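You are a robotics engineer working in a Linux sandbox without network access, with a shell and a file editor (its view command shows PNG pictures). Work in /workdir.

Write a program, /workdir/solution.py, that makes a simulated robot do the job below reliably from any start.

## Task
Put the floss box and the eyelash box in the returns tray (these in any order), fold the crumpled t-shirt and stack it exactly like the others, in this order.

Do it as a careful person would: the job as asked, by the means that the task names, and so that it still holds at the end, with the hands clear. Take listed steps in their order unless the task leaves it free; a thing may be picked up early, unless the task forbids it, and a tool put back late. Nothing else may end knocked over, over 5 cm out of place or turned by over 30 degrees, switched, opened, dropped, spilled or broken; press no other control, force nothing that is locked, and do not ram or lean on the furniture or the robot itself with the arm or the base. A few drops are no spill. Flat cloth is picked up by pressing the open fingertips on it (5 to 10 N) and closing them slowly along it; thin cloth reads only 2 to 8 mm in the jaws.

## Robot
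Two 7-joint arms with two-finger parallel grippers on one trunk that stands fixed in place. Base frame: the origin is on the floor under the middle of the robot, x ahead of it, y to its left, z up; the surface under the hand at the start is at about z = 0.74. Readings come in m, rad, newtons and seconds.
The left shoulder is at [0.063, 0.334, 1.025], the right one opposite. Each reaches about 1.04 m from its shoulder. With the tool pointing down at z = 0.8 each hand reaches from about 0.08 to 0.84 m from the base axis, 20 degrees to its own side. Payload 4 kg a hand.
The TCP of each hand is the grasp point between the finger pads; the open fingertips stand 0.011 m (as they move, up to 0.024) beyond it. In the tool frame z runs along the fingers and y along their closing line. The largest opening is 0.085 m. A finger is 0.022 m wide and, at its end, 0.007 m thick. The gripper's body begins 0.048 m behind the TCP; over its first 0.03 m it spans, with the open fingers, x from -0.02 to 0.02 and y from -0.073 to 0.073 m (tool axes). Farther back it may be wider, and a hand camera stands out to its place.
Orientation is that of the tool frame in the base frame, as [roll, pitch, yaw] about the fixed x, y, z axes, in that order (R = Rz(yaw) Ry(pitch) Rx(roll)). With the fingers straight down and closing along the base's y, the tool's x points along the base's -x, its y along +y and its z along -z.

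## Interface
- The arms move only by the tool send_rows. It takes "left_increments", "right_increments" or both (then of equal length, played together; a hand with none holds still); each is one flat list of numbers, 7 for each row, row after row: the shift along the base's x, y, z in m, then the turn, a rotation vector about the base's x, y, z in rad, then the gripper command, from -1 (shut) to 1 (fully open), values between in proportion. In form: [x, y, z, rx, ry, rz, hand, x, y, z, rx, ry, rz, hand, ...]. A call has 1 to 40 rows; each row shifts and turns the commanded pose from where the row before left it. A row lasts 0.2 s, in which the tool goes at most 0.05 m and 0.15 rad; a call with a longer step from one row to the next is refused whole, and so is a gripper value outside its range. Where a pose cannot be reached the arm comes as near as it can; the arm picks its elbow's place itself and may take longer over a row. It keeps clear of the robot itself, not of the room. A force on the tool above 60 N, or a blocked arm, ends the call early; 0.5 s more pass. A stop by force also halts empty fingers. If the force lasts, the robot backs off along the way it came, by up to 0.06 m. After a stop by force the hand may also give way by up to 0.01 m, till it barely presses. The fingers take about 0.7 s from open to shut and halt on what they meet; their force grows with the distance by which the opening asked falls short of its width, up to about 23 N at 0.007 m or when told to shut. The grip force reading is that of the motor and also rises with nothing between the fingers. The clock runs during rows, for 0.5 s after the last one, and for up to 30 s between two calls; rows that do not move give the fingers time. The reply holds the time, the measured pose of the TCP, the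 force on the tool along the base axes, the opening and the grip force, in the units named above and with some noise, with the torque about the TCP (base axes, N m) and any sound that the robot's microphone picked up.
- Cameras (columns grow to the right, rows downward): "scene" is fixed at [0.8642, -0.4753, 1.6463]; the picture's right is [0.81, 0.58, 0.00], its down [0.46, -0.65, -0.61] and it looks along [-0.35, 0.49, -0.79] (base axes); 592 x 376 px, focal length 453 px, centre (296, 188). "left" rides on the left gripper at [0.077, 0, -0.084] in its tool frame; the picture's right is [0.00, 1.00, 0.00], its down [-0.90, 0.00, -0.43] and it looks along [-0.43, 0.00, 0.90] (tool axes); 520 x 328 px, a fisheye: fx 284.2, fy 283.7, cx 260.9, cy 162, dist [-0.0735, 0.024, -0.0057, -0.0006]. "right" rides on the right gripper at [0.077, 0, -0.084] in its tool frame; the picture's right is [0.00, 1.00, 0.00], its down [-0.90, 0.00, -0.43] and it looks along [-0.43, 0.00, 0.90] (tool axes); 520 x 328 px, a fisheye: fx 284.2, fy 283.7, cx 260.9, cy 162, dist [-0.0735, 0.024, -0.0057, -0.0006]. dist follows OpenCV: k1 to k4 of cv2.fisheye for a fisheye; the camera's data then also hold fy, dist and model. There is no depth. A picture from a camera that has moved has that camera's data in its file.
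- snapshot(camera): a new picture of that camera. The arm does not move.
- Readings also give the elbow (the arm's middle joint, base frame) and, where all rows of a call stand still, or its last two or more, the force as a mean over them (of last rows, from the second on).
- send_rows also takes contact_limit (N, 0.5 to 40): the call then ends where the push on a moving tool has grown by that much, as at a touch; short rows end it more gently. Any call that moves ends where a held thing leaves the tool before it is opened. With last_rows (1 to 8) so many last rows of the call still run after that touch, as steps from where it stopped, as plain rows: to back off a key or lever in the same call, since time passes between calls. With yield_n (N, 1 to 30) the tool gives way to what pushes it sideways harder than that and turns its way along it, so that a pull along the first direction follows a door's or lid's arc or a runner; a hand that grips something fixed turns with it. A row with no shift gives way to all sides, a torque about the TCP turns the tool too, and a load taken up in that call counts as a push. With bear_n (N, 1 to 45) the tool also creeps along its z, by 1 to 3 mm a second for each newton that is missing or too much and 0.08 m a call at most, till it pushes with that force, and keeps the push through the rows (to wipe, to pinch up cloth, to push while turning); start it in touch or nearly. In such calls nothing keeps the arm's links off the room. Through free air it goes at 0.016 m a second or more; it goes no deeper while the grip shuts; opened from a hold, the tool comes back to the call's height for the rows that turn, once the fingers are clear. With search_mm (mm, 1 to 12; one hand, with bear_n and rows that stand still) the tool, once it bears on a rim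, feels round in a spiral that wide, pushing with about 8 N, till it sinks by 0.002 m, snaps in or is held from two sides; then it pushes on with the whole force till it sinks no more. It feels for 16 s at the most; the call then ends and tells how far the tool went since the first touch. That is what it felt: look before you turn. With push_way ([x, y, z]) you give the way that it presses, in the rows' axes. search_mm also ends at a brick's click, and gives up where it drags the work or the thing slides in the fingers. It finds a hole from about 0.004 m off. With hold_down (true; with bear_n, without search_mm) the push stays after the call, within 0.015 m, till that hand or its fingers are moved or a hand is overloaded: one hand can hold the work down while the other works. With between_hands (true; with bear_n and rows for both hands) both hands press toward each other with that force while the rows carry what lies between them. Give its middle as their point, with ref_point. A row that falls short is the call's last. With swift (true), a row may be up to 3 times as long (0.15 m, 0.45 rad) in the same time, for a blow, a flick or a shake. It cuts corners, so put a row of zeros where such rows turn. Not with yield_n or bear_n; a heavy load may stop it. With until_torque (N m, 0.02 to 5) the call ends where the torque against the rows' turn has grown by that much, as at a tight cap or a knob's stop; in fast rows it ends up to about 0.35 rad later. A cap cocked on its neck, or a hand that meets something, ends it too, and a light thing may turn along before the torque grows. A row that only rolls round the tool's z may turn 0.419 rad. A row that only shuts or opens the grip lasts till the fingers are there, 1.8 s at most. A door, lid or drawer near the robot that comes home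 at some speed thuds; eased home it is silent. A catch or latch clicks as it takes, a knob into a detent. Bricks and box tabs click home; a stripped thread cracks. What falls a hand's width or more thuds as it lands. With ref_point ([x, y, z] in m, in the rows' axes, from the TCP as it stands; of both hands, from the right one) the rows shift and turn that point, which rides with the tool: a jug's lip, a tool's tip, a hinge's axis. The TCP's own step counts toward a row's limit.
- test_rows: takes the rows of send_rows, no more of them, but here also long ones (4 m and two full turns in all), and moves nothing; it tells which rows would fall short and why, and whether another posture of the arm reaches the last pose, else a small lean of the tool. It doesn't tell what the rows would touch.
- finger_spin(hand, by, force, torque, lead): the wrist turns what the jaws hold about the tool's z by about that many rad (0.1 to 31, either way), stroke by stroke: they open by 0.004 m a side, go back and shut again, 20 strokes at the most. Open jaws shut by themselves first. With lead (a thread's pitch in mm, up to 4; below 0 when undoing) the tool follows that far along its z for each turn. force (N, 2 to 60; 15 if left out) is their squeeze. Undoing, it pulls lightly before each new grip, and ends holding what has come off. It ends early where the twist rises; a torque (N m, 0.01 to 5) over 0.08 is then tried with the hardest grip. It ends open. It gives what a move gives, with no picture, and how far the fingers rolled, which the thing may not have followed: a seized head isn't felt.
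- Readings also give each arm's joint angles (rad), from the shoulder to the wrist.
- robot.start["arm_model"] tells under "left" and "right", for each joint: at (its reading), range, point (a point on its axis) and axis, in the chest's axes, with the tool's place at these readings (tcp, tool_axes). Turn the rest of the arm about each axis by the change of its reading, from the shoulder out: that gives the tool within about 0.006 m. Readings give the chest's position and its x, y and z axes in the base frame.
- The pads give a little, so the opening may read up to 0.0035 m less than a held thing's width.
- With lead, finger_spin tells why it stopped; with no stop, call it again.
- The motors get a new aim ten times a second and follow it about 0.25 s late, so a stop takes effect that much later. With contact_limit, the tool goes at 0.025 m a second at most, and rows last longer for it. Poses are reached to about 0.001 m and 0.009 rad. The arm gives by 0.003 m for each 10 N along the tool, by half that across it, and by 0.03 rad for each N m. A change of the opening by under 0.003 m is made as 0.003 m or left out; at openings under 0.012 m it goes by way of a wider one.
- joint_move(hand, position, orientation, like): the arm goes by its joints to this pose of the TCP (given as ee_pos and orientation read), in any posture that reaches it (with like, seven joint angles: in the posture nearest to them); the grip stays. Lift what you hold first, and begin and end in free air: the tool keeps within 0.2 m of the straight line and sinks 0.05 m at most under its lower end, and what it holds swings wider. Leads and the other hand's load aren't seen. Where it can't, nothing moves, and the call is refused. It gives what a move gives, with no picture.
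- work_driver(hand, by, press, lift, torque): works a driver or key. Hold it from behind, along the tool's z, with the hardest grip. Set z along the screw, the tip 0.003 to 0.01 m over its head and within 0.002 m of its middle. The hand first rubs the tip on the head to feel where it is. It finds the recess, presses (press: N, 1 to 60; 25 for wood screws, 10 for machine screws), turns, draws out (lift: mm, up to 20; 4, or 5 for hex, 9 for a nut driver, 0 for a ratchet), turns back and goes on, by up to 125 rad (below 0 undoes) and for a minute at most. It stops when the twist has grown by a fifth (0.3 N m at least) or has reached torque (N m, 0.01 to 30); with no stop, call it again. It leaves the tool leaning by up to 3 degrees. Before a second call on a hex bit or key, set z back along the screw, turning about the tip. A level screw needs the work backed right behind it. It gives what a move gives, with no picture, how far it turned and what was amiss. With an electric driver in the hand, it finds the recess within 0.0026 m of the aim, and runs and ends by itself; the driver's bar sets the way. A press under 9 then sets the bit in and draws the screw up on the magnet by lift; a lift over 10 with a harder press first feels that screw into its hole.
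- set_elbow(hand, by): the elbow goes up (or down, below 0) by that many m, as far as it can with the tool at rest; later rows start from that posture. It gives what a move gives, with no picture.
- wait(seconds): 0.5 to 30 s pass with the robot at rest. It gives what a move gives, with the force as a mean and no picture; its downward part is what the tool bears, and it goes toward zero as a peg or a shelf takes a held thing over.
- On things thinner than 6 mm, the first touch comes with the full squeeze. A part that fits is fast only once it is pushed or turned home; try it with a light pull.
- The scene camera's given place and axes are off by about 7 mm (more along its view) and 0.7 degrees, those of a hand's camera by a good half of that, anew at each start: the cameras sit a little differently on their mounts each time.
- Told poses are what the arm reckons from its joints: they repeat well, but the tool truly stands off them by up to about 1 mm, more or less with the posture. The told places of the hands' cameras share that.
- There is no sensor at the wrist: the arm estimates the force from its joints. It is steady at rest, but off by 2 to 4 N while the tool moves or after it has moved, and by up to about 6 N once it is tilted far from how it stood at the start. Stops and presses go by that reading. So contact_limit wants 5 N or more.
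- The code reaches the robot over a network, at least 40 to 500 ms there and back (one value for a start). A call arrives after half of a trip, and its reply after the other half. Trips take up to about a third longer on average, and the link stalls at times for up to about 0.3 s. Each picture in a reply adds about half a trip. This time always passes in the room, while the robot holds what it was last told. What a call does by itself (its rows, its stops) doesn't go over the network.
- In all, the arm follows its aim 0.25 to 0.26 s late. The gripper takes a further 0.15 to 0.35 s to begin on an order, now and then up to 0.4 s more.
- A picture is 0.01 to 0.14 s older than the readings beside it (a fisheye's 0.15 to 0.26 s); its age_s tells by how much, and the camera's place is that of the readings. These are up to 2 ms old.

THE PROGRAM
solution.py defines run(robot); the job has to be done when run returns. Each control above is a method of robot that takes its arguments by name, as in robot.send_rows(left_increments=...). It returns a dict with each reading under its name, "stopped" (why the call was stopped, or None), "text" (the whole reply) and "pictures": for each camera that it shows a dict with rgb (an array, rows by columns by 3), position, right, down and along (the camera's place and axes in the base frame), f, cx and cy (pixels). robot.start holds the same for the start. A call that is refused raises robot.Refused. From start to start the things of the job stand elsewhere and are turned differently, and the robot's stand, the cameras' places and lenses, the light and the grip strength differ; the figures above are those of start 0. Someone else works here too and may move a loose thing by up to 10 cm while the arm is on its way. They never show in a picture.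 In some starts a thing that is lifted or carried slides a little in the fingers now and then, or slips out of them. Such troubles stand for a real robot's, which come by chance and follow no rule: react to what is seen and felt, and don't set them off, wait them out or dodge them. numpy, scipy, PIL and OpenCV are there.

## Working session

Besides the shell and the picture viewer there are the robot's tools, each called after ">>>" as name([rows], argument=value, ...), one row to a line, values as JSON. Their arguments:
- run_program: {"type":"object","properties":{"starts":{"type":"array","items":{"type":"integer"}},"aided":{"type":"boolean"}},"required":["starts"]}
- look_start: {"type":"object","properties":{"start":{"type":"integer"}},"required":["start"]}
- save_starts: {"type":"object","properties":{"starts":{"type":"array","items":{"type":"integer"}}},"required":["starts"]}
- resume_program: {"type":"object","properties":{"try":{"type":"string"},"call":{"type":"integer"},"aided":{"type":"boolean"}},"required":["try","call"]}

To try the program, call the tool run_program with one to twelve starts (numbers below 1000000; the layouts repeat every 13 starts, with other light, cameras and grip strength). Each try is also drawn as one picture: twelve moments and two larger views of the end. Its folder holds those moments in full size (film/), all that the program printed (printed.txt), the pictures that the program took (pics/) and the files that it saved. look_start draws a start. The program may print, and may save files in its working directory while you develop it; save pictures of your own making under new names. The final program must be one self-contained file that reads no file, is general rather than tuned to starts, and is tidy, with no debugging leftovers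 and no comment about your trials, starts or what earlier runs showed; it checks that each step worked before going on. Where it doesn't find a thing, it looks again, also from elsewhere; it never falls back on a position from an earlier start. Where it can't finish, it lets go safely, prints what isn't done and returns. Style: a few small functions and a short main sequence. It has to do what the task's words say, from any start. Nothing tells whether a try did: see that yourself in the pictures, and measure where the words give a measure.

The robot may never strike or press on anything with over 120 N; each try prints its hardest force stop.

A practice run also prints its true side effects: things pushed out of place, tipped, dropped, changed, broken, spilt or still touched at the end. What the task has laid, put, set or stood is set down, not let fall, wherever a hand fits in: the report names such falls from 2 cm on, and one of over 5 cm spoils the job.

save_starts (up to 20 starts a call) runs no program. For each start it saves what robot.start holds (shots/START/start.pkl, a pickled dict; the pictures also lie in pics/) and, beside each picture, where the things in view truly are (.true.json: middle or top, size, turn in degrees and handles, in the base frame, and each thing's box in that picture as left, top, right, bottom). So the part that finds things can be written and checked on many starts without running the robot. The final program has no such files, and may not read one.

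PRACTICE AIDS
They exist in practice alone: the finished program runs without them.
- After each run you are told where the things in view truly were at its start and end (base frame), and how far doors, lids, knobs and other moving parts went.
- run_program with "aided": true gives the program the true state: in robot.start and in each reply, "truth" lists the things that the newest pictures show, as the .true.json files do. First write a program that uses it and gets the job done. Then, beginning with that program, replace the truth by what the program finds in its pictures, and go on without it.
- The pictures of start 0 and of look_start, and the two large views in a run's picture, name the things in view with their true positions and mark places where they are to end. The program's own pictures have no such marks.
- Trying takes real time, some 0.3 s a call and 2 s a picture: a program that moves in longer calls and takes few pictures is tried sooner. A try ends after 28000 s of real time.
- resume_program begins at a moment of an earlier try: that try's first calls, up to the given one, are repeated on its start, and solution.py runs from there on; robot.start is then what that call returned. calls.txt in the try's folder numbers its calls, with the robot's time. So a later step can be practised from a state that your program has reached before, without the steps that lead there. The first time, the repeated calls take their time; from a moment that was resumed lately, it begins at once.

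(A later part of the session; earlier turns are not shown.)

View /workdir/tmp/z.png

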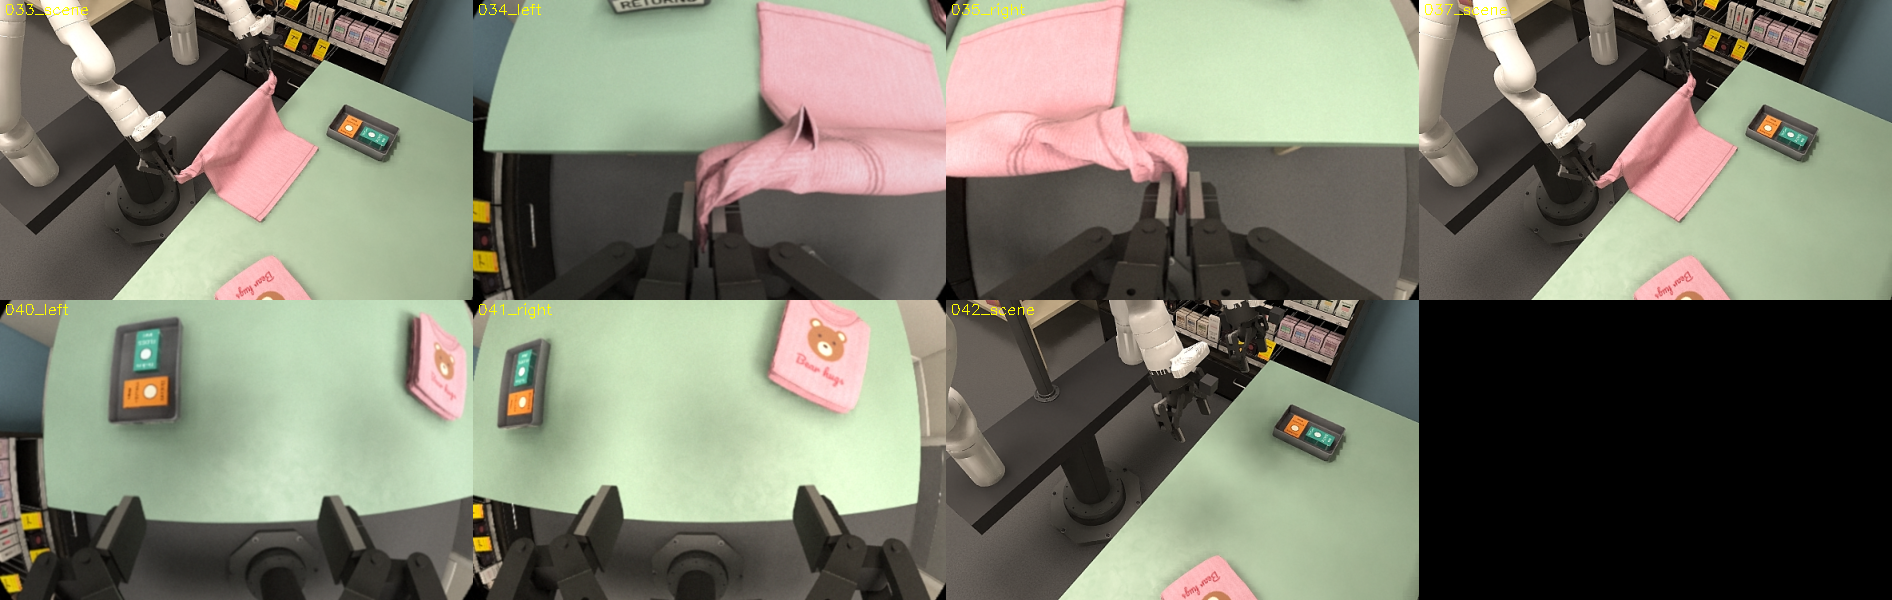

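```bash
cd /workdir; ls; ls runs dev shots; cat dev/lib.py; echo ------; cat solution.py
```

```text
dev
pics
runs
shots
solution.py
start0
tmp
dev:
__pycache__
kin.py
lib.py
sheet.py
top.py

runs:
002_start1
003_start0
004_start0
005_start0
006_start0
006_start3
007_start0
008_start0
009_start0
010_start0

shots:
0
1
10
11
12
13
14
15
16
17
18
19
2
3
4
5
6
7
8
9
import numpy as np, cv2, time, json
from scipy.spatial.transform import Rotation as Rot, Slerp
HANDS=('left','right')
TABLE=0.74
def unit(v):
    v=np.asarray(v,float); return v/np.linalg.norm(v)
def heading(deg): return np.array([np.cos(np.radians(deg)),np.sin(np.radians(deg)),0.])
def tool(yaw=0.,lean=0.,toward=None):
    """camera side toward yaw; fingers lean by `lean` degrees toward heading `toward`"""
    R=Rot.from_euler('z',yaw,degrees=True)*Rot.from_matrix(np.diag([1.,-1,-1]))
    t=heading(yaw if toward is None else toward)
    return Rot.from_rotvec(np.radians(lean)*np.cross([0,0,-1.],t))*R
def grip_cmd(w): return float(np.clip(w/0.085*2-1,-1,1))
class Bot:
    def __init__(s,robot,grip=None):
        s.robot=robot; s.r=dict(robot.start)
        if "left_ee_pos" not in s.r: s.r=dict(robot.wait(seconds=0.5))
        s.g=grip or {h:(1. if s.r[h+'_grip_width']>0.08 else -1. if s.r[h+'_grip_width']<0.03 else grip_cmd(s.r[h+'_grip_width'])) for h in HANDS}
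        s.t0=time.time()
    def pos(s,h): return np.array(s.r[h+'_ee_pos'])
    def rot(s,h): return Rot.from_euler('xyz',s.r[h+'_orientation'])
    def width(s,h): return s.r[h+'_grip_width']
    def force(s,h): return np.array(s.r[h+'_ft_force'])
    def take(s,r):
        s.r={**{k:v for k,v in s.r.items() if k.startswith(('left_','right_'))},**r}
        odd=[l for l in r['text'].split('\n') if not l.startswith(('left_','right_','clock','chest','left joints','right joints'))]
        if r['stopped'] or odd: print('   !',r['stopped'],odd)
        return r
    def log(s,tag):
        print(f"[{s.r['clock']:.1f}s real {time.time()-s.t0:.0f}] {tag}:",*[f"{h[0]} p{s.pos(h).round(3).tolist()} w{s.width(h):.4f} F{s.force(h).tolist()} ff{s.r[h+'_finger_force']}" for h in HANDS],flush=True)
    def joints(s):
        print('   q',*[s.r[h+'_joint angles'] for h in HANDS])
    def path(s,ways,speed=0.2,turn=0.6,**kw):
        """ways: list of {hand:(pos,rot[,grip])}, optional key 'n' or 'v'"""
        hs=[h for h in HANDS if any(h in w for w in ways)]
        cur={h:(s.pos(h),s.rot(h)) for h in hs}; rows={h:[] for h in hs}
        for w in ways:
            nxt={}; n=w.get('n',1); g0=dict(s.g)
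            for h in hs:
                t=w.get(h,(None,None))
                p=cur[h][0] if t[0] is None else np.array(t[0],float); R=cur[h][1] if t[1] is None else t[1]
                if len(t)>2: s.g[h]=t[2]
                nxt[h]=(p,R)
                n=max(n,int(np.ceil(np.linalg.norm(p-cur[h][0])/(0.2*w.get('v',speed))-1e-6)),int(np.ceil((R*cur[h][1].inv()).magnitude()/(0.2*turn)-1e-6)))
            for h in hs:
                d=(nxt[h][0]-cur[h][0])/n; a=(nxt[h][1]*cur[h][1].inv()).as_rotvec()/n
                for k in range(n): rows[h].append([*d,*a,g0[h]+(s.g[h]-g0[h])*(k+1)/n])
            cur=nxt
        N=len(rows[hs[0]])
        for i in range(0,N,40):
            r=s.take(s.robot.send_rows(**{h+'_increments':[float(v) for row in rows[h][i:i+40] for v in row] for h in hs},**kw))
            if r['stopped']: break
        return r
    def move(s,speed=0.2,n=1,kw={},**t): return s.path([{**t,'n':n}],speed,**kw)
    def jm(s,h,p,R,like=None):
        kw={} if like is None else {'like':[float(v) for v in like]}
        return s.take(s.robot.joint_move(hand=h,position=[float(v) for v in p],orientation=[float(v) for v in R.as_euler('xyz')],**kw))
    def snap(s,c):
        r=s.robot.snapshot(camera=c)
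        if 'truth' in r: s.truth=r['truth']
        return r['pictures'][c]
    def wait(s,t): return s.take(s.robot.wait(seconds=t))
def axes(c): return np.array([c['right'],c['down'],c['along']],float)
def project(c,P):
    q=(np.asarray(P,float)-c['position'])@axes(c).T
    if c.get('model')=='fisheye':
        r=np.hypot(q[...,0],q[...,1])+1e-12; th=np.arctan2(r,q[...,2]); k=c['dist']; t2=th*th
        d=th*(1+t2*(k[0]+t2*(k[1]+t2*(k[2]+t2*k[3]))))/r
        d=np.where(th>1.4,1e3,d)
        return np.stack([c['cx']+c['f']*d*q[...,0],c['cy']+c['fy']*d*q[...,1]],-1)
    return np.stack([c['cx']+c['f']*q[...,0]/q[...,2],c['cy']+c['f']*q[...,1]/q[...,2]],-1)
def topview(c,z=TABLE,x=(0.4,1.1),y=(-0.6,0.6),res=0.001):
    """up = +x, left = +y"""
    X,Y=np.meshgrid(np.arange(x[1],x[0],-res),np.arange(y[1],y[0],-res),indexing='ij')
    uv=project(c,np.stack([X,Y,np.full_like(X,z)],-1)).astype(np.float32)
    return cv2.remap(c['rgb'],uv[...,0],uv[...,1],cv2.INTER_CUBIC)
def loadpic(path):
    c=json.load(open(path[:-4]+'.json'))
    for k in ('position','right','down','along'): c[k]=np.array(c[k])
    c['rgb']=cv2.imread(path)[...,::-1].copy(); return c
def gridview(c,z=TABLE,x=(0.4,1.1),y=(-0.6,0.6),res=0.001):
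    im=topview(c,z,x,y,res).copy()
    for a in np.arange(np.ceil(x[0]*10)/10,x[1],0.1):
        r=int(round((x[1]-a)/res)); cv2.putText(im,f'{a:.1f}',(2,r+4),0,0.4,(0,0,255),1)
        for b in np.arange(np.ceil(y[0]*10)/10,y[1],0.1):
            cc=int(round((y[1]-b)/res)); cv2.drawMarker(im,(cc,r),(0,0,255),cv2.MARKER_CROSS,7,1)
            cv2.putText(im,f'{b:.1f}',(cc-10,12),0,0.4,(0,0,255),1)
    return im
def reach_of(w):
    """how far the fingertips stand beyond the TCP at opening w"""
    return 0.0245-0.057*(1-np.sqrt(1-((w/2-0.0055)/0.057)**2))
def at_tip(tip,R,w=0.):
    """TCP for the fingertips' lowest point at height tip[2], middle over tip[:2]"""
    M=R.as_matrix(); p=np.array(tip,float)-M[:,2]*reach_of(w)
    p[2]+=0.011*abs(M[2,0])+(w/2+0.007)*abs(M[2,1])
    return p
def shirt(b):
    for t in b.truth:
        if t['name']=='pink t-shirt':
            print('   shirt',t['own_corners'],'neck',t['neck'],'open',t['lies_open'],'top',t['top_z'],{k:v for k,v in t.items() if k not in('name','own_corners','neck','lies_open','top_z','centre','corners','box')}); return t
def things(b): return {t['name']:t for t in b.truth}
def wrap(a,period=360.): return (a+period/2)%period-period/2
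def carry_box(b,h,c,yaw,w,to,to_yaw,lean=20):
    R=tool(yaw,lean); R2=tool(to_yaw,lean); up=np.array([0,0,0.06])
    p=at_tip([c[0],c[1],0.743],R,w); q=at_tip([to[0],to[1],to[2]+0.0035],R2,w)
    b.path([{h:(p+up*1.5,R,grip_cmd(w+0.025))},{h:(p,R),'v':0.12},{h:(None,None,-1.),'n':2},{h:(None,None),'n':2}],0.24,0.72); b.log('box grip')
    b.path([{h:(p+up,R)},{h:(q+up,R2)},{h:(q,R2),'v':0.1}],0.24,0.72); b.log('box down')
    b.path([{h:(None,None,grip_cmd(w+0.008)),'n':1},{h:(None,None),'n':2},{h:(q+up*2.5,R2)}],0.24)
def boxes_truth(b):
    b.truth=b.robot.start['truth']; T=things(b)
    b.jm('left',[0.55,0.33,1.05],tool(0,10),like=[0,0.6,0,1.3,0,1.2,0])
    b.jm('right',[0.55,-0.33,1.05],tool(0,10),like=[0,0.6,0,1.3,0,1.2,0])
    e=T['eyelash box']; f=T['floss box']; t=T['returns tray']; ty=wrap(t['yaw']+90,180); tc=np.array(t['centre']); tc[2]=0.744
    spot=[0.555,-0.29,0.74]
    carry_box(b,'right',e['centre'],wrap(e['yaw']+90+70,180)-70,0.05,spot,-55,lean=0)
    b.move(right=([0.5,-0.5,1.05],tool(0,10)),speed=0.24)
    carry_box(b,'left',spot,-55,0.05,tc-0.04*heading(ty),ty-90)
    carry_box(b,'left',f['centre'],wrap(f['yaw']+90+70,180)-70,0.045,tc+0.039*heading(ty),ty)
def pinch(b,grabs,w=0.06,z=0.7405,hover=0.06):
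    """grabs: {hand:(xy,R)}"""
    tips={h:np.array([g[0][0],g[0][1],g[0][2] if len(g[0])>2 else z]) for h,g in grabs.items()}
    b.path([{h:(at_tip(tips[h]+[0,0,hover],g[1],w),g[1],grip_cmd(w)) for h,g in grabs.items()}],0.24,0.72)
    b.path([{**{h:(at_tip(tips[h],g[1],w),g[1]) for h,g in grabs.items()},'v':0.15}]+[{h:(at_tip(tips[h],g[1],x),g[1],grip_cmd(x)) for h,g in grabs.items()} for x in np.linspace(w,0,5)[1:]]+[{**{h:(None,None) for h in grabs},'n':1}])
    b.log('pinched')
def pinch(b,grabs,w=0.04,z=0.7400,hover=0.05,steps=1):
    tips={h:np.array([g[0][0],g[0][1],g[0][2] if len(g[0])>2 else z]) for h,g in grabs.items()}
    b.path([{h:(at_tip(tips[h]+[0,0,hover],g[1],w),g[1],grip_cmd(w)) for h,g in grabs.items()}],0.24,0.72)
    b.path([{**{h:(at_tip(tips[h],g[1],w),g[1]) for h,g in grabs.items()},'v':0.13},{h:(None,None) for h in grabs}]+[{h:(None,None,grip_cmd(x)) for h,g in grabs.items()} for x in np.linspace(w,0,steps+1)[1:]])
    b.log('pinched')
def tips(b,ways,speed=0.2,**kw):
    """ways give fingertip places"""
    out=[]
    for w in ways:
        out.append({k:((at_tip(v[0],v[1]),)+tuple(v[1:]) if k in HANDS else v) for k,v in w.items()})
    return b.path(out,speed,0.72,**kw)
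def release(b,hs=HANDS,w=0.035,up=0.06,back=(0,0,0)):
    b.path([{h:(None,None,grip_cmd(w)) for h in hs},{h:(b.pos(h)+[0,0,up]+back,None) for h in hs}],0.24)
def survey(b,yc):
    b.move(left=([0.64,yc+0.13,1.1],tool(0,25),1.),right=([0.64,yc-0.13,1.1],tool(0,25),1.),speed=0.24,kw={'turn':0.72}); b.snap('left'); b.snap('right'); b.snap('scene'); b.log('survey')
    return shirt(b)
def arc(a,b_,h,k): 
    t=np.pi*k; p=np.array(a)+(np.array(b_)-np.array(a))*(1-np.cos(t))/2; p[2]+=h*np.sin(t); return p
def slerp(A,B,k): return Rot.from_rotvec(k*(B*A.inv()).as_rotvec())*A
def swing(b,mv,n=6,speed=0.2):
    """mv: {hand:(from,to,height,R0,R1)}"""
    tips(b,[{h:(arc(m[0],m[1],m[2],k/n),slerp(m[3],m[4],k/n)) for h,m in mv.items()} for k in range(1,n+1)],speed)
def look(b,yc,z=1.05,x=0.66,hs=HANDS):
    b.move(left=([x,yc+0.13,z],tool(0,25),1.),right=([x,yc-0.13,z],tool(0,25),1.),speed=0.24,kw={'turn':0.72})
    for h in hs: b.snap(h)
    b.snap('scene'); b.log('look'); return shirt(b)
def turned(R,axis,deg): return Rot.from_rotvec(np.radians(deg)*unit(axis))*R
------
import sys; sys.path.insert(0,'/workdir/dev')
from lib import *
def run(robot):
    b=Bot(robot)
    yc=(b.pos('left')[1]+b.pos('right')[1])/2
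    two=lambda x,z,hw,lean:{'left':([x,yc+hw,z],tool(0,lean)),'right':([x,yc-hw,z],tool(0,lean))}
    tips(b,[two(0.77,1.04,0.225,35),two(0.74,1.0,0.225,35),two(0.60,0.90,0.225,35),two(0.455,0.875,0.225,35),two(0.44,0.78,0.23,35)]); b.log('beyond'); b.snap('scene'); b.snap('left'); b.snap('right'); shirt(b)
    tips(b,[two(0.45,0.752,0.235,35),two(0.515,0.746,0.24,35)],0.15); b.log('laid'); b.snap('scene'); shirt(b)
    release(b)
    oc=np.array(look(b,yc,1.08,0.6)['own_corners'])
    A,B=sorted(oc[:2],key=lambda p:-p[1])
    pinch(b,{'left':(A[:2]+[-0.012,-0.006],tool(0,25)),'right':(B[:2]+[-0.012,0.006],tool(0,25))},w=0.03,z=0.7392)
    b.snap('left'); b.snap('right')
    hw=(A[1]-B[1])/2-0.006
    tips(b,[two(A[0]+0.02,0.755,hw,25),two(0.895,0.755,hw,35),two(0.90,0.743,hw,35)],0.15); b.log('drawn'); b.snap('scene'); shirt(b)
    release(b,w=0.025)
    look(b,yc,1.08,0.6)
```

```bash
cd /workdir; cat dev/kin.py; cat dev/sheet.py; cat dev/top.py; ls shots/0 shots/0/pics; cat shots/0/pics/000_scene.true.json | head -80
```

```text
import numpy as np, pickle
from scipy.spatial.transform import Rotation as Rot
from scipy.optimize import least_squares
class Kin:
    def __init__(s, model, chest):
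        s.at=np.array(model['at']); s.rng=np.array(model['range']); s.pt=np.array(model['point'])+chest
        s.ax=np.array(model['axis']); s.ax/=np.linalg.norm(s.ax,axis=1)[:,None]
        s.tcp=np.array(model['tcp'])+chest; s.R=np.array(model['tool_axes']).T
    def fk(s,q,full=False):
        R=np.eye(3); t=np.zeros(3); pts=[]; axs=[]
        for i in range(7):
            pts.append(R@s.pt[i]+t); axs.append(R@s.ax[i])
            k=s.ax[i]; a=q[i]-s.at[i]; K=np.array([[0,-k[2],k[1]],[k[2],0,-k[0]],[-k[1],k[0],0]])
            Ri=np.eye(3)+np.sin(a)*K+(1-np.cos(a))*K@K
            t=t+R@(s.pt[i]-Ri@s.pt[i]); R=R@Ri
        if full: return R@s.tcp+t, R@s.R, np.array(pts), np.array(axs)
        return R@s.tcp+t, R@s.R
    def ik(s,p,R,q0,w=0.003):
        def f(q):
            a,B=s.fk(q)
            return np.r_[a-p,0.3*Rot.from_matrix(B@R.T).as_rotvec(),w*(q-q0)]
        r=least_squares(f,np.clip(q0,s.rng[:,0]+1e-3,s.rng[:,1]-1e-3),bounds=(s.rng[:,0],s.rng[:,1]))
        return r.x,np.linalg.norm(r.fun[:6])
def load(i=0):
    s=pickle.load(open(f'/workdir/shots/{i}/start.pkl','rb'))
    return {h:Kin(s['arm_model'][h],np.array(s['chest position'])) for h in ('left','right')}
import sys,glob,cv2,numpy as np
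sys.path.insert(0,'/workdir/dev')
from lib import *
# usage: sheet.py run [from] [to] [cols] [scale]
run=sorted(glob.glob(f'/workdir/runs/{sys.argv[1]}*'))[-1]
a=int(sys.argv[2]) if len(sys.argv)>2 else 1; b=int(sys.argv[3]) if len(sys.argv)>3 else 9999
cols=int(sys.argv[4]) if len(sys.argv)>4 else 3; sc=float(sys.argv[5]) if len(sys.argv)>5 else 1
fs=[f for f in sorted(glob.glob(run+'/pics/*.png')) if a<=int(f.split('/')[-1].split('_')[0])<=b]
if len(sys.argv)>6: fs=[f for f in fs if any(k in f.split('/')[-1] for k in sys.argv[6].split(','))]
ims=[]
for f in fs:
    im=cv2.resize(cv2.imread(f),(int(592*sc),int(376*sc)),interpolation=cv2.INTER_AREA if sc<1 else cv2.INTER_CUBIC); cv2.putText(im,f.split('/')[-1][:-4],(4,14),0,0.5,(0,255,255),1); ims.append(im)
while len(ims)%cols: ims.append(ims[0]*0)
cv2.imwrite('/workdir/tmp/z.png',np.vstack([np.hstack(ims[i:i+cols]) for i in range(0,len(ims),cols)])); print(run,len(fs))
import sys,glob
sys.path.insert(0,'/workdir/dev')
from lib import *
# usage: top.py res cols x0 x1 y0 y1 z files...
res=float(sys.argv[1]); cols=int(sys.argv[2]); x0,x1,y0,y1,z=map(float,sys.argv[3:8]); ims=[]
for f in sys.argv[8:]:
    im=gridview(loadpic(f),z,(x0,x1),(y0,y1),res); cv2.putText(im,f[5:18]+f[-14:-4],(30,30),0,0.5,(0,0,0),1); ims.append(im)
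while len(ims)%cols: ims.append(ims[0]*0)
cv2.imwrite('/workdir/tmp/z.png',np.vstack([np.hstack(ims[i:i+cols]) for i in range(0,len(ims),cols)])[...,::-1])
shots/0:
pics
start.pkl

shots/0/pics:
000_left.json
000_left.png
000_left.true.json
000_right.json
000_right.png
000_right.true.json
000_scene.json
000_scene.png
000_scene.true.json
{"time_s": 0.0, "things": [{"name": "floss box", "centre": [0.592, 0.32, 0.752], "size": [0.045, 0.024, 0.08], "yaw": 15.0, "tilt": 90, "foot_top_z": [0.74, 0.764], "box": [372, 131, 397, 162]}, {"name": "returns", "top": [0.767, 0.358, 0.744], "size": [0.124, 0.184], "yaw": -89.0}, {"name": "eyelash box", "centre": [0.583, -0.277, 0.75], "size": [0.05, 0.02, 0.085], "yaw": -165.0, "tilt": 90, "foot_top_z": [0.74, 0.76], "box": [216, 300, 257, 350]}, {"name": "pink t-shirt", "centre": [0.746, 0.118, 0.752], "corners": [[0.676, 0.244, 0.747], [0.633, -0.038, 0.766], [0.676, -0.122, 0.742], [0.943, 0.194, 0.751]], "top_z": 0.788, "own_corners": [[0.893, 0.18, 0.762], [0.693, 0.121, 0.771], [0.688, -0.119, 0.741], [0.626, 0.206, 0.753]], "lies_open": 0.42, "neck": [0.801, 0.107, 0.742], "box": [318, 176, 496, 295]}, {"name": "returns tray", "centre": [0.767, 0.358, 0.76], "size": [0.13, 0.19, 0.04], "yaw": -89.0, "tilt": 0, "foot_top_z": [0.74, 0.78], "box": [408, 131, 500, 202]}, {"name": "folded pink t-shirt", "centre": [0.824, -0.273, 0.792], "size": [0.189, 0.229, 0.021], "yaw": -111.0, "tilt": 0, "foot_top_z": [0.782, 0.802], "box": [270, 320, 390, 376]}, {"name": "folded pink t-shirt", "centre": [0.821, -0.273, 0.771], "size": [0.189, 0.229, 0.021], "yaw": -110.0, "tilt": 0, "foot_top_z": [0.758, 0.783]}, {"name": "folded pink t-shirt", "centre": [0.825, -0.278, 0.75], "size": [0.189, 0.229, 0.021], "yaw": -112.0, "tilt": 0, "foot_top_z":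 [0.738, 0.762]}]}
```

View /workdir/start0/pics/000_scene.png

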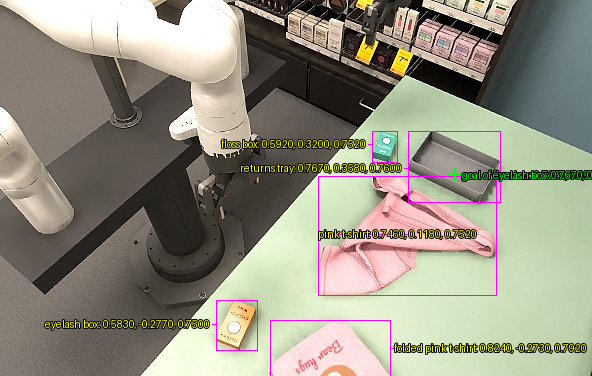

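```bash
cd /workdir; for r in runs/*; do echo == $r; ls $r; ls $r/pics | grep png | wc -l; done; cat runs/007_start0/printed.txt | cut -c1-260; cat runs/008_start0/printed.txt | cut -c1-260
```

```text
== runs/002_start1
pics
3
== runs/003_start0
calls.txt
film
film.png
pics
printed.txt
solution.py
8
== runs/004_start0
calls.txt
film
film.png
pics
printed.txt
solution.py
9
== runs/005_start0
calls.txt
film
film.png
pics
printed.txt
solution.py
9
== runs/006_start0
calls.txt
film
film.png
pics
printed.txt
solution.py
7
== runs/006_start3
calls.txt
film
film.png
pics
printed.txt
solution.py
7
== runs/007_start0
calls.txt
film
film.png
pics
printed.txt
solution.py
10
== runs/008_start0
calls.txt
film
film.png
pics
printed.txt
solution.py
14
== runs/009_start0
calls.txt
film
film.png
pics
printed.txt
solution.py
20
== runs/010_start0
calls.txt
film
film.png
pics
printed.txt
solution.py
7
[77.7s real 26] laid: l p[0.516, 0.29, 0.773] w0.0040 F[0.4, -0.1, 1.0] ff3.9 r p[0.516, -0.15, 0.773] w0.0048 F[0.9, 2.1, 1.8] ff4.3
[81.9s real 46] survey: l p[0.64, 0.199, 1.1] w0.0853 F[0.0, 0.6, -0.9] ff0.0 r p[0.64, -0.06, 1.1] w0.0853 F[1.4, 1.4, 0.6] ff0.0
   shirt [[0.828, 0.239, 0.743], [0.833, -0.087, 0.742], [0.529, -0.164, 0.741], [0.515, 0.302, 0.742]] neck [0.629, 0.074, 0.742] open 0.72 top 0.781 {}
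[87.7s real 61] pinched: l p[0.807, 0.224, 0.768] w0.0024 F[0.8, -2.4, 4.8] ff22.3 r p[0.811, -0.073, 0.768] w0.0027 F[1.5, 3.6, 3.3] ff22.3
[92.5s real 99] hang: l p[0.428, 0.22, 1.005] w0.0024 F[0.1, -0.6, 0.5] ff23.1 r p[0.428, -0.079, 1.005] w0.0027 F[-0.1, 2.6, -2.0] ff23.2
   shirt [[0.448, 0.221, 0.977], [0.445, -0.082, 0.976], [0.382, -0.109, 0.661], [0.429, 0.26, 0.674]] neck [0.413, 0.071, 0.6] open 0.16 top 0.997 {}
[96.6s real 126] drawn: l p[0.897, 0.217, 0.769] w0.0020 F[-1.6, 0.7, 1.0] ff22.4 r p[0.898, -0.077, 0.77] w0.0027 F[0.7, 3.9, -0.5] ff22.6
   q [0.07, 1.23, -0.278, 0.852, 0.632, 0.529, -0.546] [0.316, 1.349, -0.22, 0.545, 0.602, 0.735, -0.651]
   shirt [[0.922, 0.218, 0.745], [0.918, -0.082, 0.746], [0.567, -0.111, 0.756], [0.557, 0.238, 0.741]] neck [0.503, 0.063, 0.742] open 0.91 top 0.77 {}
[101.8s real 146] survey: l p[0.641, 0.2, 1.099] w0.0853 F[-0.5, 0.5, 2.4] ff0.0 r p[0.639, -0.059, 1.099] w0.0853 F[1.2, 1.3, 0.1] ff0.0
   shirt [[0.924, 0.217, 0.742], [0.921, -0.086, 0.742], [0.566, -0.111, 0.756], [0.558, 0.238, 0.741]] neck [0.503, 0.063, 0.742] open 0.92 top 0.77 {}
[107.6s real 18] pinched: l p[0.895, 0.211, 0.767] w0.0024 F[-1.5, 1.6, 1.7] ff23.3 r p[0.565, 0.253, 0.769] w0.0027 F[1.0, 1.6, 3.2] ff22.7
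   q [0.094, 1.215, -0.223, 0.902, 0.635, 0.459, -0.599] [0.813, 1.059, -0.176, 1.267, 0.908, 0.307, -0.96]
[110.8s real 51] over: l p[0.895, 0.101, 0.773] w0.0024 F[-1.8, 1.0, 1.4] ff23.0 r p[0.565, 0.05, 0.775] w0.0027 F[0.7, 1.5, 1.1] ff22.6
[115.8s real 87] look: l p[0.66, 0.195, 1.051] w0.0853 F[-2.0, 0.7, 1.2] ff0.1 r p[0.66, -0.065, 1.05] w0.0848 F[0.7, 2.9, -0.5] ff0.1
   shirt [[0.916, 0.103, 0.755], [0.925, -0.07, 0.742], [0.57, -0.106, 0.756], [0.562, 0.082, 0.762]] neck [0.5, 0.067, 0.742] open 0.69 top 0.77 {}
[121.5s real 117] pinched: l p[0.566, -0.123, 0.769] w0.0027 F[0.5, -1.6, 5.0] ff22.3 r p[0.896, -0.08, 0.768] w0.0020 F[0.7, 3.0, 2.3] ff23.1
   q [0.82, 0.902, 0.124, 1.67, 0.817, -0.065, -0.909] [0.318, 1.325, -0.178, 0.621, 0.602, 0.66, -0.693]
   ! None ['right hand out of reach, approached as far as the arm can: row 10 (row 10: joint 4 at its end (1 is at the shoulder); short by 0.013 m and 0.0 rad)']
[124.3s real 158] over: l p[0.563, 0.067, 0.814] w0.0027 F[-1.1, 0.7, -1.6] ff22.9 r p[0.893, 0.01, 0.798] w0.0020 F[-0.6, 2.8, -0.8] ff22.8
[131.0s real 198] look: l p[0.66, 0.195, 1.05] w0.0853 F[-1.7, 1.5, 0.6] ff0.1 r p[0.663, -0.064, 1.048] w0.0853 F[-0.5, 1.5, 0.4] ff0.2
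   shirt [[0.918, 0.083, 0.755], [0.922, 0.04, 0.76], [0.56, 0.084, 0.776], [0.564, 0.071, 0.761]] neck [0.501, 0.057, 0.742] open 0.46 top 0.789 {}
[137.1s real 219] pinched: l p[0.899, 0.154, 0.766] w0.0000 F[-1.4, -0.1, 4.0] ff18.6 r p[0.898, -0.024, 0.767] w0.0020 F[-1.0, 3.9, 4.6] ff22.9
   q [-0.23, 1.492, -1.052, 0.728, 0.639, 0.595, 0.675] [0.03, 1.473, -0.86, 0.599, 0.511, 0.552, 0.552]
[141.7s real 265] half: l p[0.515, 0.158, 0.781] w0.0000 F[-0.5, 0.7, 0.5] ff18.4 r p[0.516, -0.029, 0.781] w0.0020 F[-0.2, 2.8, 1.4] ff22.7
   ! None ['left hand out of reach, approached as far as the arm can: row 2 (row 2: joint 4 at its end (1 is at the shoulder); short by 0.024 m and 0.0 rad)']
[150.1s real 309] look: l p[0.66, 0.196, 1.05] w0.0853 F[1.0, 1.5, -1.1] ff0.1 r p[0.66, -0.065, 1.05] w0.0853 F[0.2, 2.1, -2.5] ff0.1
   shirt [[0.645, -0.05, 0.772], [0.56, -0.011, 0.79], [0.576, 0.085, 0.776], [0.58, 0.075, 0.761]] neck [0.514, 0.078, 0.742] open 0.24 top 0.794 {}
```

```bash
cd /workdir; python3 dev/sheet.py 007 0 999 3 0.9; cp tmp/z.png tmp/a.png; python3 dev/sheet.py 006_start0 0 999 3 0.9; cp tmp/z.png tmp/b.png; python3 dev/sheet.py 009 0 999 4 0.7; cp tmp/z.png tmp/c.png; cat runs/006_start0/solution.py; cat runs/007_start0/solution.py; cat runs/009_start0/solution.py; cat runs/006_start0/printed.txt | cut -c1-250
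```

```text
/workdir/runs/007_start0 10
/workdir/runs/006_start0 7
/workdir/runs/009_start0 20
import sys; sys.path.insert(0,'/workdir/dev')
from lib import *
def run(robot):
    b=Bot(robot)
    boxes_truth(b)
    b.move(left=([0.66,0.1,1.1],tool(0,25)),right=([0.6,-0.33,1.05],tool(0,25)),speed=0.24); b.snap('left')
    oc=np.array(shirt(b)['own_corners']); d=oc[0]-oc[2]; a=np.degrees(np.arctan2(d[1],d[0]))-55.6
    Q=Rot.from_euler('z',a,degrees=True); M=lambda p:(Q.apply(np.r_[p,0]-[0.688,-0.119,0])+oc[2])[:2]
    s2=M([0.638,0.205]); s1=M([0.682,-0.108])
    pinch(b,{'left':(s2,tool(a,0)),'right':(s1,tool(a+55,0))},w=0.06)
    b.snap('left'); b.snap('right')
    yc=0.07 if oc[2][1]>-0.15 else 0.03
    b.path([{'left':([0.66,yc+0.17,0.95],tool(0,0)),'right':([0.66,yc-0.17,0.95],tool(30,0))},
            {'left':([0.72,yc+0.22,1.17],tool(0,35)),'right':([0.72,yc-0.22,1.17],tool(0,35))}],0.2); b.log('up')
    b.snap('scene'); shirt(b)
import sys; sys.path.insert(0,'/workdir/dev')
from lib import *
def run(robot):
    b=Bot(robot)
    yc=(b.pos('left')[1]+b.pos('right')[1])/2
    two=lambda x,z,hw,lean:{'left':([x,yc+hw,z],tool(0,lean)),'right':([x,yc-hw,z],tool(0,lean))}
    tips(b,[two(0.80,1.04,0.22,35),two(0.78,1.0,0.22,35),two(0.53,0.765,0.22,10),two(0.52,0.748,0.22,10)]); b.log('laid')
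    release(b)
    oc=np.array(survey(b,yc)['own_corners'])
    A,B=sorted(oc[:2],key=lambda p:-p[1])
    pinch(b,{'left':(A[:2]+[-0.012,-0.012],tool(0,25)),'right':(B[:2]+[-0.012,0.012],tool(0,25))},w=0.04)
    b.snap('left'); b.snap('right')
    hw=0.147
    tips(b,[two(0.66,1.0,hw,25),two(0.52,1.17,hw,25),two(0.44,1.17,hw,25),two(0.44,0.98,hw,25)],0.24); b.log('hang'); b.snap('scene'); shirt(b)
    tips(b,[two(0.66,0.80,hw,25),two(0.90,0.77,hw,35),two(0.91,0.745,hw,35)],0.2); b.log('drawn'); b.joints(); b.snap('scene'); shirt(b)
    release(b)
    survey(b,yc)
import sys; sys.path.insert(0,'/workdir/dev')
from lib import *
def run(robot):
    b=Bot(robot)
    yc=0.065; xh=0.925
    mv={}
    for s,h in ((1,'left'),(-1,'right')):
        a=np.array([xh-0.014,yc+s*0.062,0.739]); R0=tool(-s*35,43)
        mv[h]=(a,np.array([0.54,a[1],0.772]),0.12,R0,tool(-s*25,55))
    pinch(b,{h:(m[0],m[3]) for h,m in mv.items()},w=0.045); b.joints(); b.snap('left'); b.snap('right')
    swing(b,mv,8,0.2); b.log('half'); b.snap('scene'); b.snap('left'); b.snap('right')
    release(b,w=0.03,up=0.05,back=(-0.03,0,0))
    b.move(left=([0.55,0.25,1.0],tool(0,25),1.),right=([0.58,yc,1.0],tool(20,25),1.),speed=0.24,kw={'turn':0.72})
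    b.snap('right'); b.snap('left'); b.snap('scene'); t=shirt(b); print(t['corners'])
    xf=sorted(c[0] for c in t['corners'])[-2]
    R=tool(90,22)
    pinch(b,{'right':([xf-0.008,yc,0.739],R)},w=0.06,hover=0.07); b.snap('right'); b.snap('scene')
    c=np.array([0.824,-0.273,0.802]); a=-21; u=heading(a); up=np.array([0,0,1.])
    Rt=lambda lean:turned(turned(R,[0,-1,0],lean),up,a)
    tips(b,[{'right':([xf-0.06,yc,0.88],R)},{'right':([xf-0.08,yc,1.04],R)}],0.15); b.log('hang'); b.snap('scene'); b.snap('left'); shirt(b)
    tips(b,[{'right':(c+0.13*u+0.27*up,Rt(60))}],0.2); b.log('above'); b.joints(); b.snap('scene'); b.snap('right'); shirt(b)
    tips(b,[{'right':(c+0.14*u+0.2*up,Rt(65))},{'right':(c+0.03*u+0.11*up,Rt(70))}],0.12); b.snap('scene')
    tips(b,[{'right':(c-0.085*u+0.008*up,Rt(75))}],0.12); b.log('laid'); b.joints(); b.snap('scene'); b.snap('right'); shirt(b)
    b.path([{'right':(None,None,grip_cmd(0.025))},{'right':(b.pos('right')-0.07*u+0.005*up,None),'v':0.1},{'right':(b.pos('right')-0.09*u+0.1*up,None)},{'right':([0.76,-0.27,1.05],tool(0,25),1.)}],0.24,0.72)
    b.snap('right'); b.snap('scene'); print(shirt(b))
    b.move(right=([0.62,-0.22,0.88],tool(-15,75)),speed=0.24); b.snap('right')
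[21.4s real 24] box grip: l p[0.55, 0.33, 1.05] w0.0853 F[2.1, 0.4, -0.5] ff0.0 r p[0.583, -0.277, 0.764] w0.0492 F[1.3, 0.6, -0.5] ff22.4
[23.6s real 28] box down: l p[0.55, 0.33, 1.05] w0.0853 F[1.9, 0.9, 0.2] ff0.1 r p[0.555, -0.29, 0.764] w0.0492 F[0.8, 0.7, 0.4] ff22.7
[34.9s real 42] box grip: l p[0.552, -0.283, 0.767] w0.0492 F[0.9, 1.1, -0.9] ff22.5 r p[0.5, -0.499, 1.049] w0.0580 F[1.5, 1.2, -1.6] ff0.1
[39.5s real 50] box down: l p[0.726, 0.364, 0.771] w0.0492 F[0.7, 0.8, 0.7] ff22.8 r p[0.5, -0.5, 1.049] w0.0580 F[1.7, 1.3, -1.5] ff0.0
[46.5s real 59] box grip: l p[0.59, 0.328, 0.767] w0.0444 F[0.0, 0.1, 0.2] ff22.3 r p[0.5, -0.499, 1.049] w0.0580 F[1.9, 1.2, -1.7] ff0.1
[50.1s real 65] box down: l p[0.798, 0.358, 0.772] w0.0444 F[1.0, 2.6, 0.9] ff22.3 r p[0.5, -0.499, 1.049] w0.0580 F[2.2, 1.2, -1.5] ff0.0
   shirt [[0.893, 0.18, 0.762], [0.693, 0.121, 0.771], [0.688, -0.119, 0.741], [0.626, 0.206, 0.753]] neck [0.801, 0.107, 0.742] open 0.42 top 0.788 {}
[70.0s real 202] pinched: l p[0.638, 0.205, 0.765] w0.0040 F[0.6, 0.4, -1.2] ff3.8 r p[0.682, -0.108, 0.766] w0.0048 F[-0.1, 3.3, 3.6] ff4.5
[73.8s real 244] up: l p[0.72, 0.29, 1.169] w0.0040 F[-0.9, 1.7, -1.4] ff3.8 r p[0.72, -0.149, 1.168] w0.0048 F[0.1, 3.8, -0.8] ff4.6
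   shirt [[0.789, 0.238, 0.875], [0.734, -0.08, 0.877], [0.732, -0.15, 1.146], [0.721, 0.29, 1.148]] neck [0.763, 0.077, 1.073] open 0.17 top 1.185 {}
```

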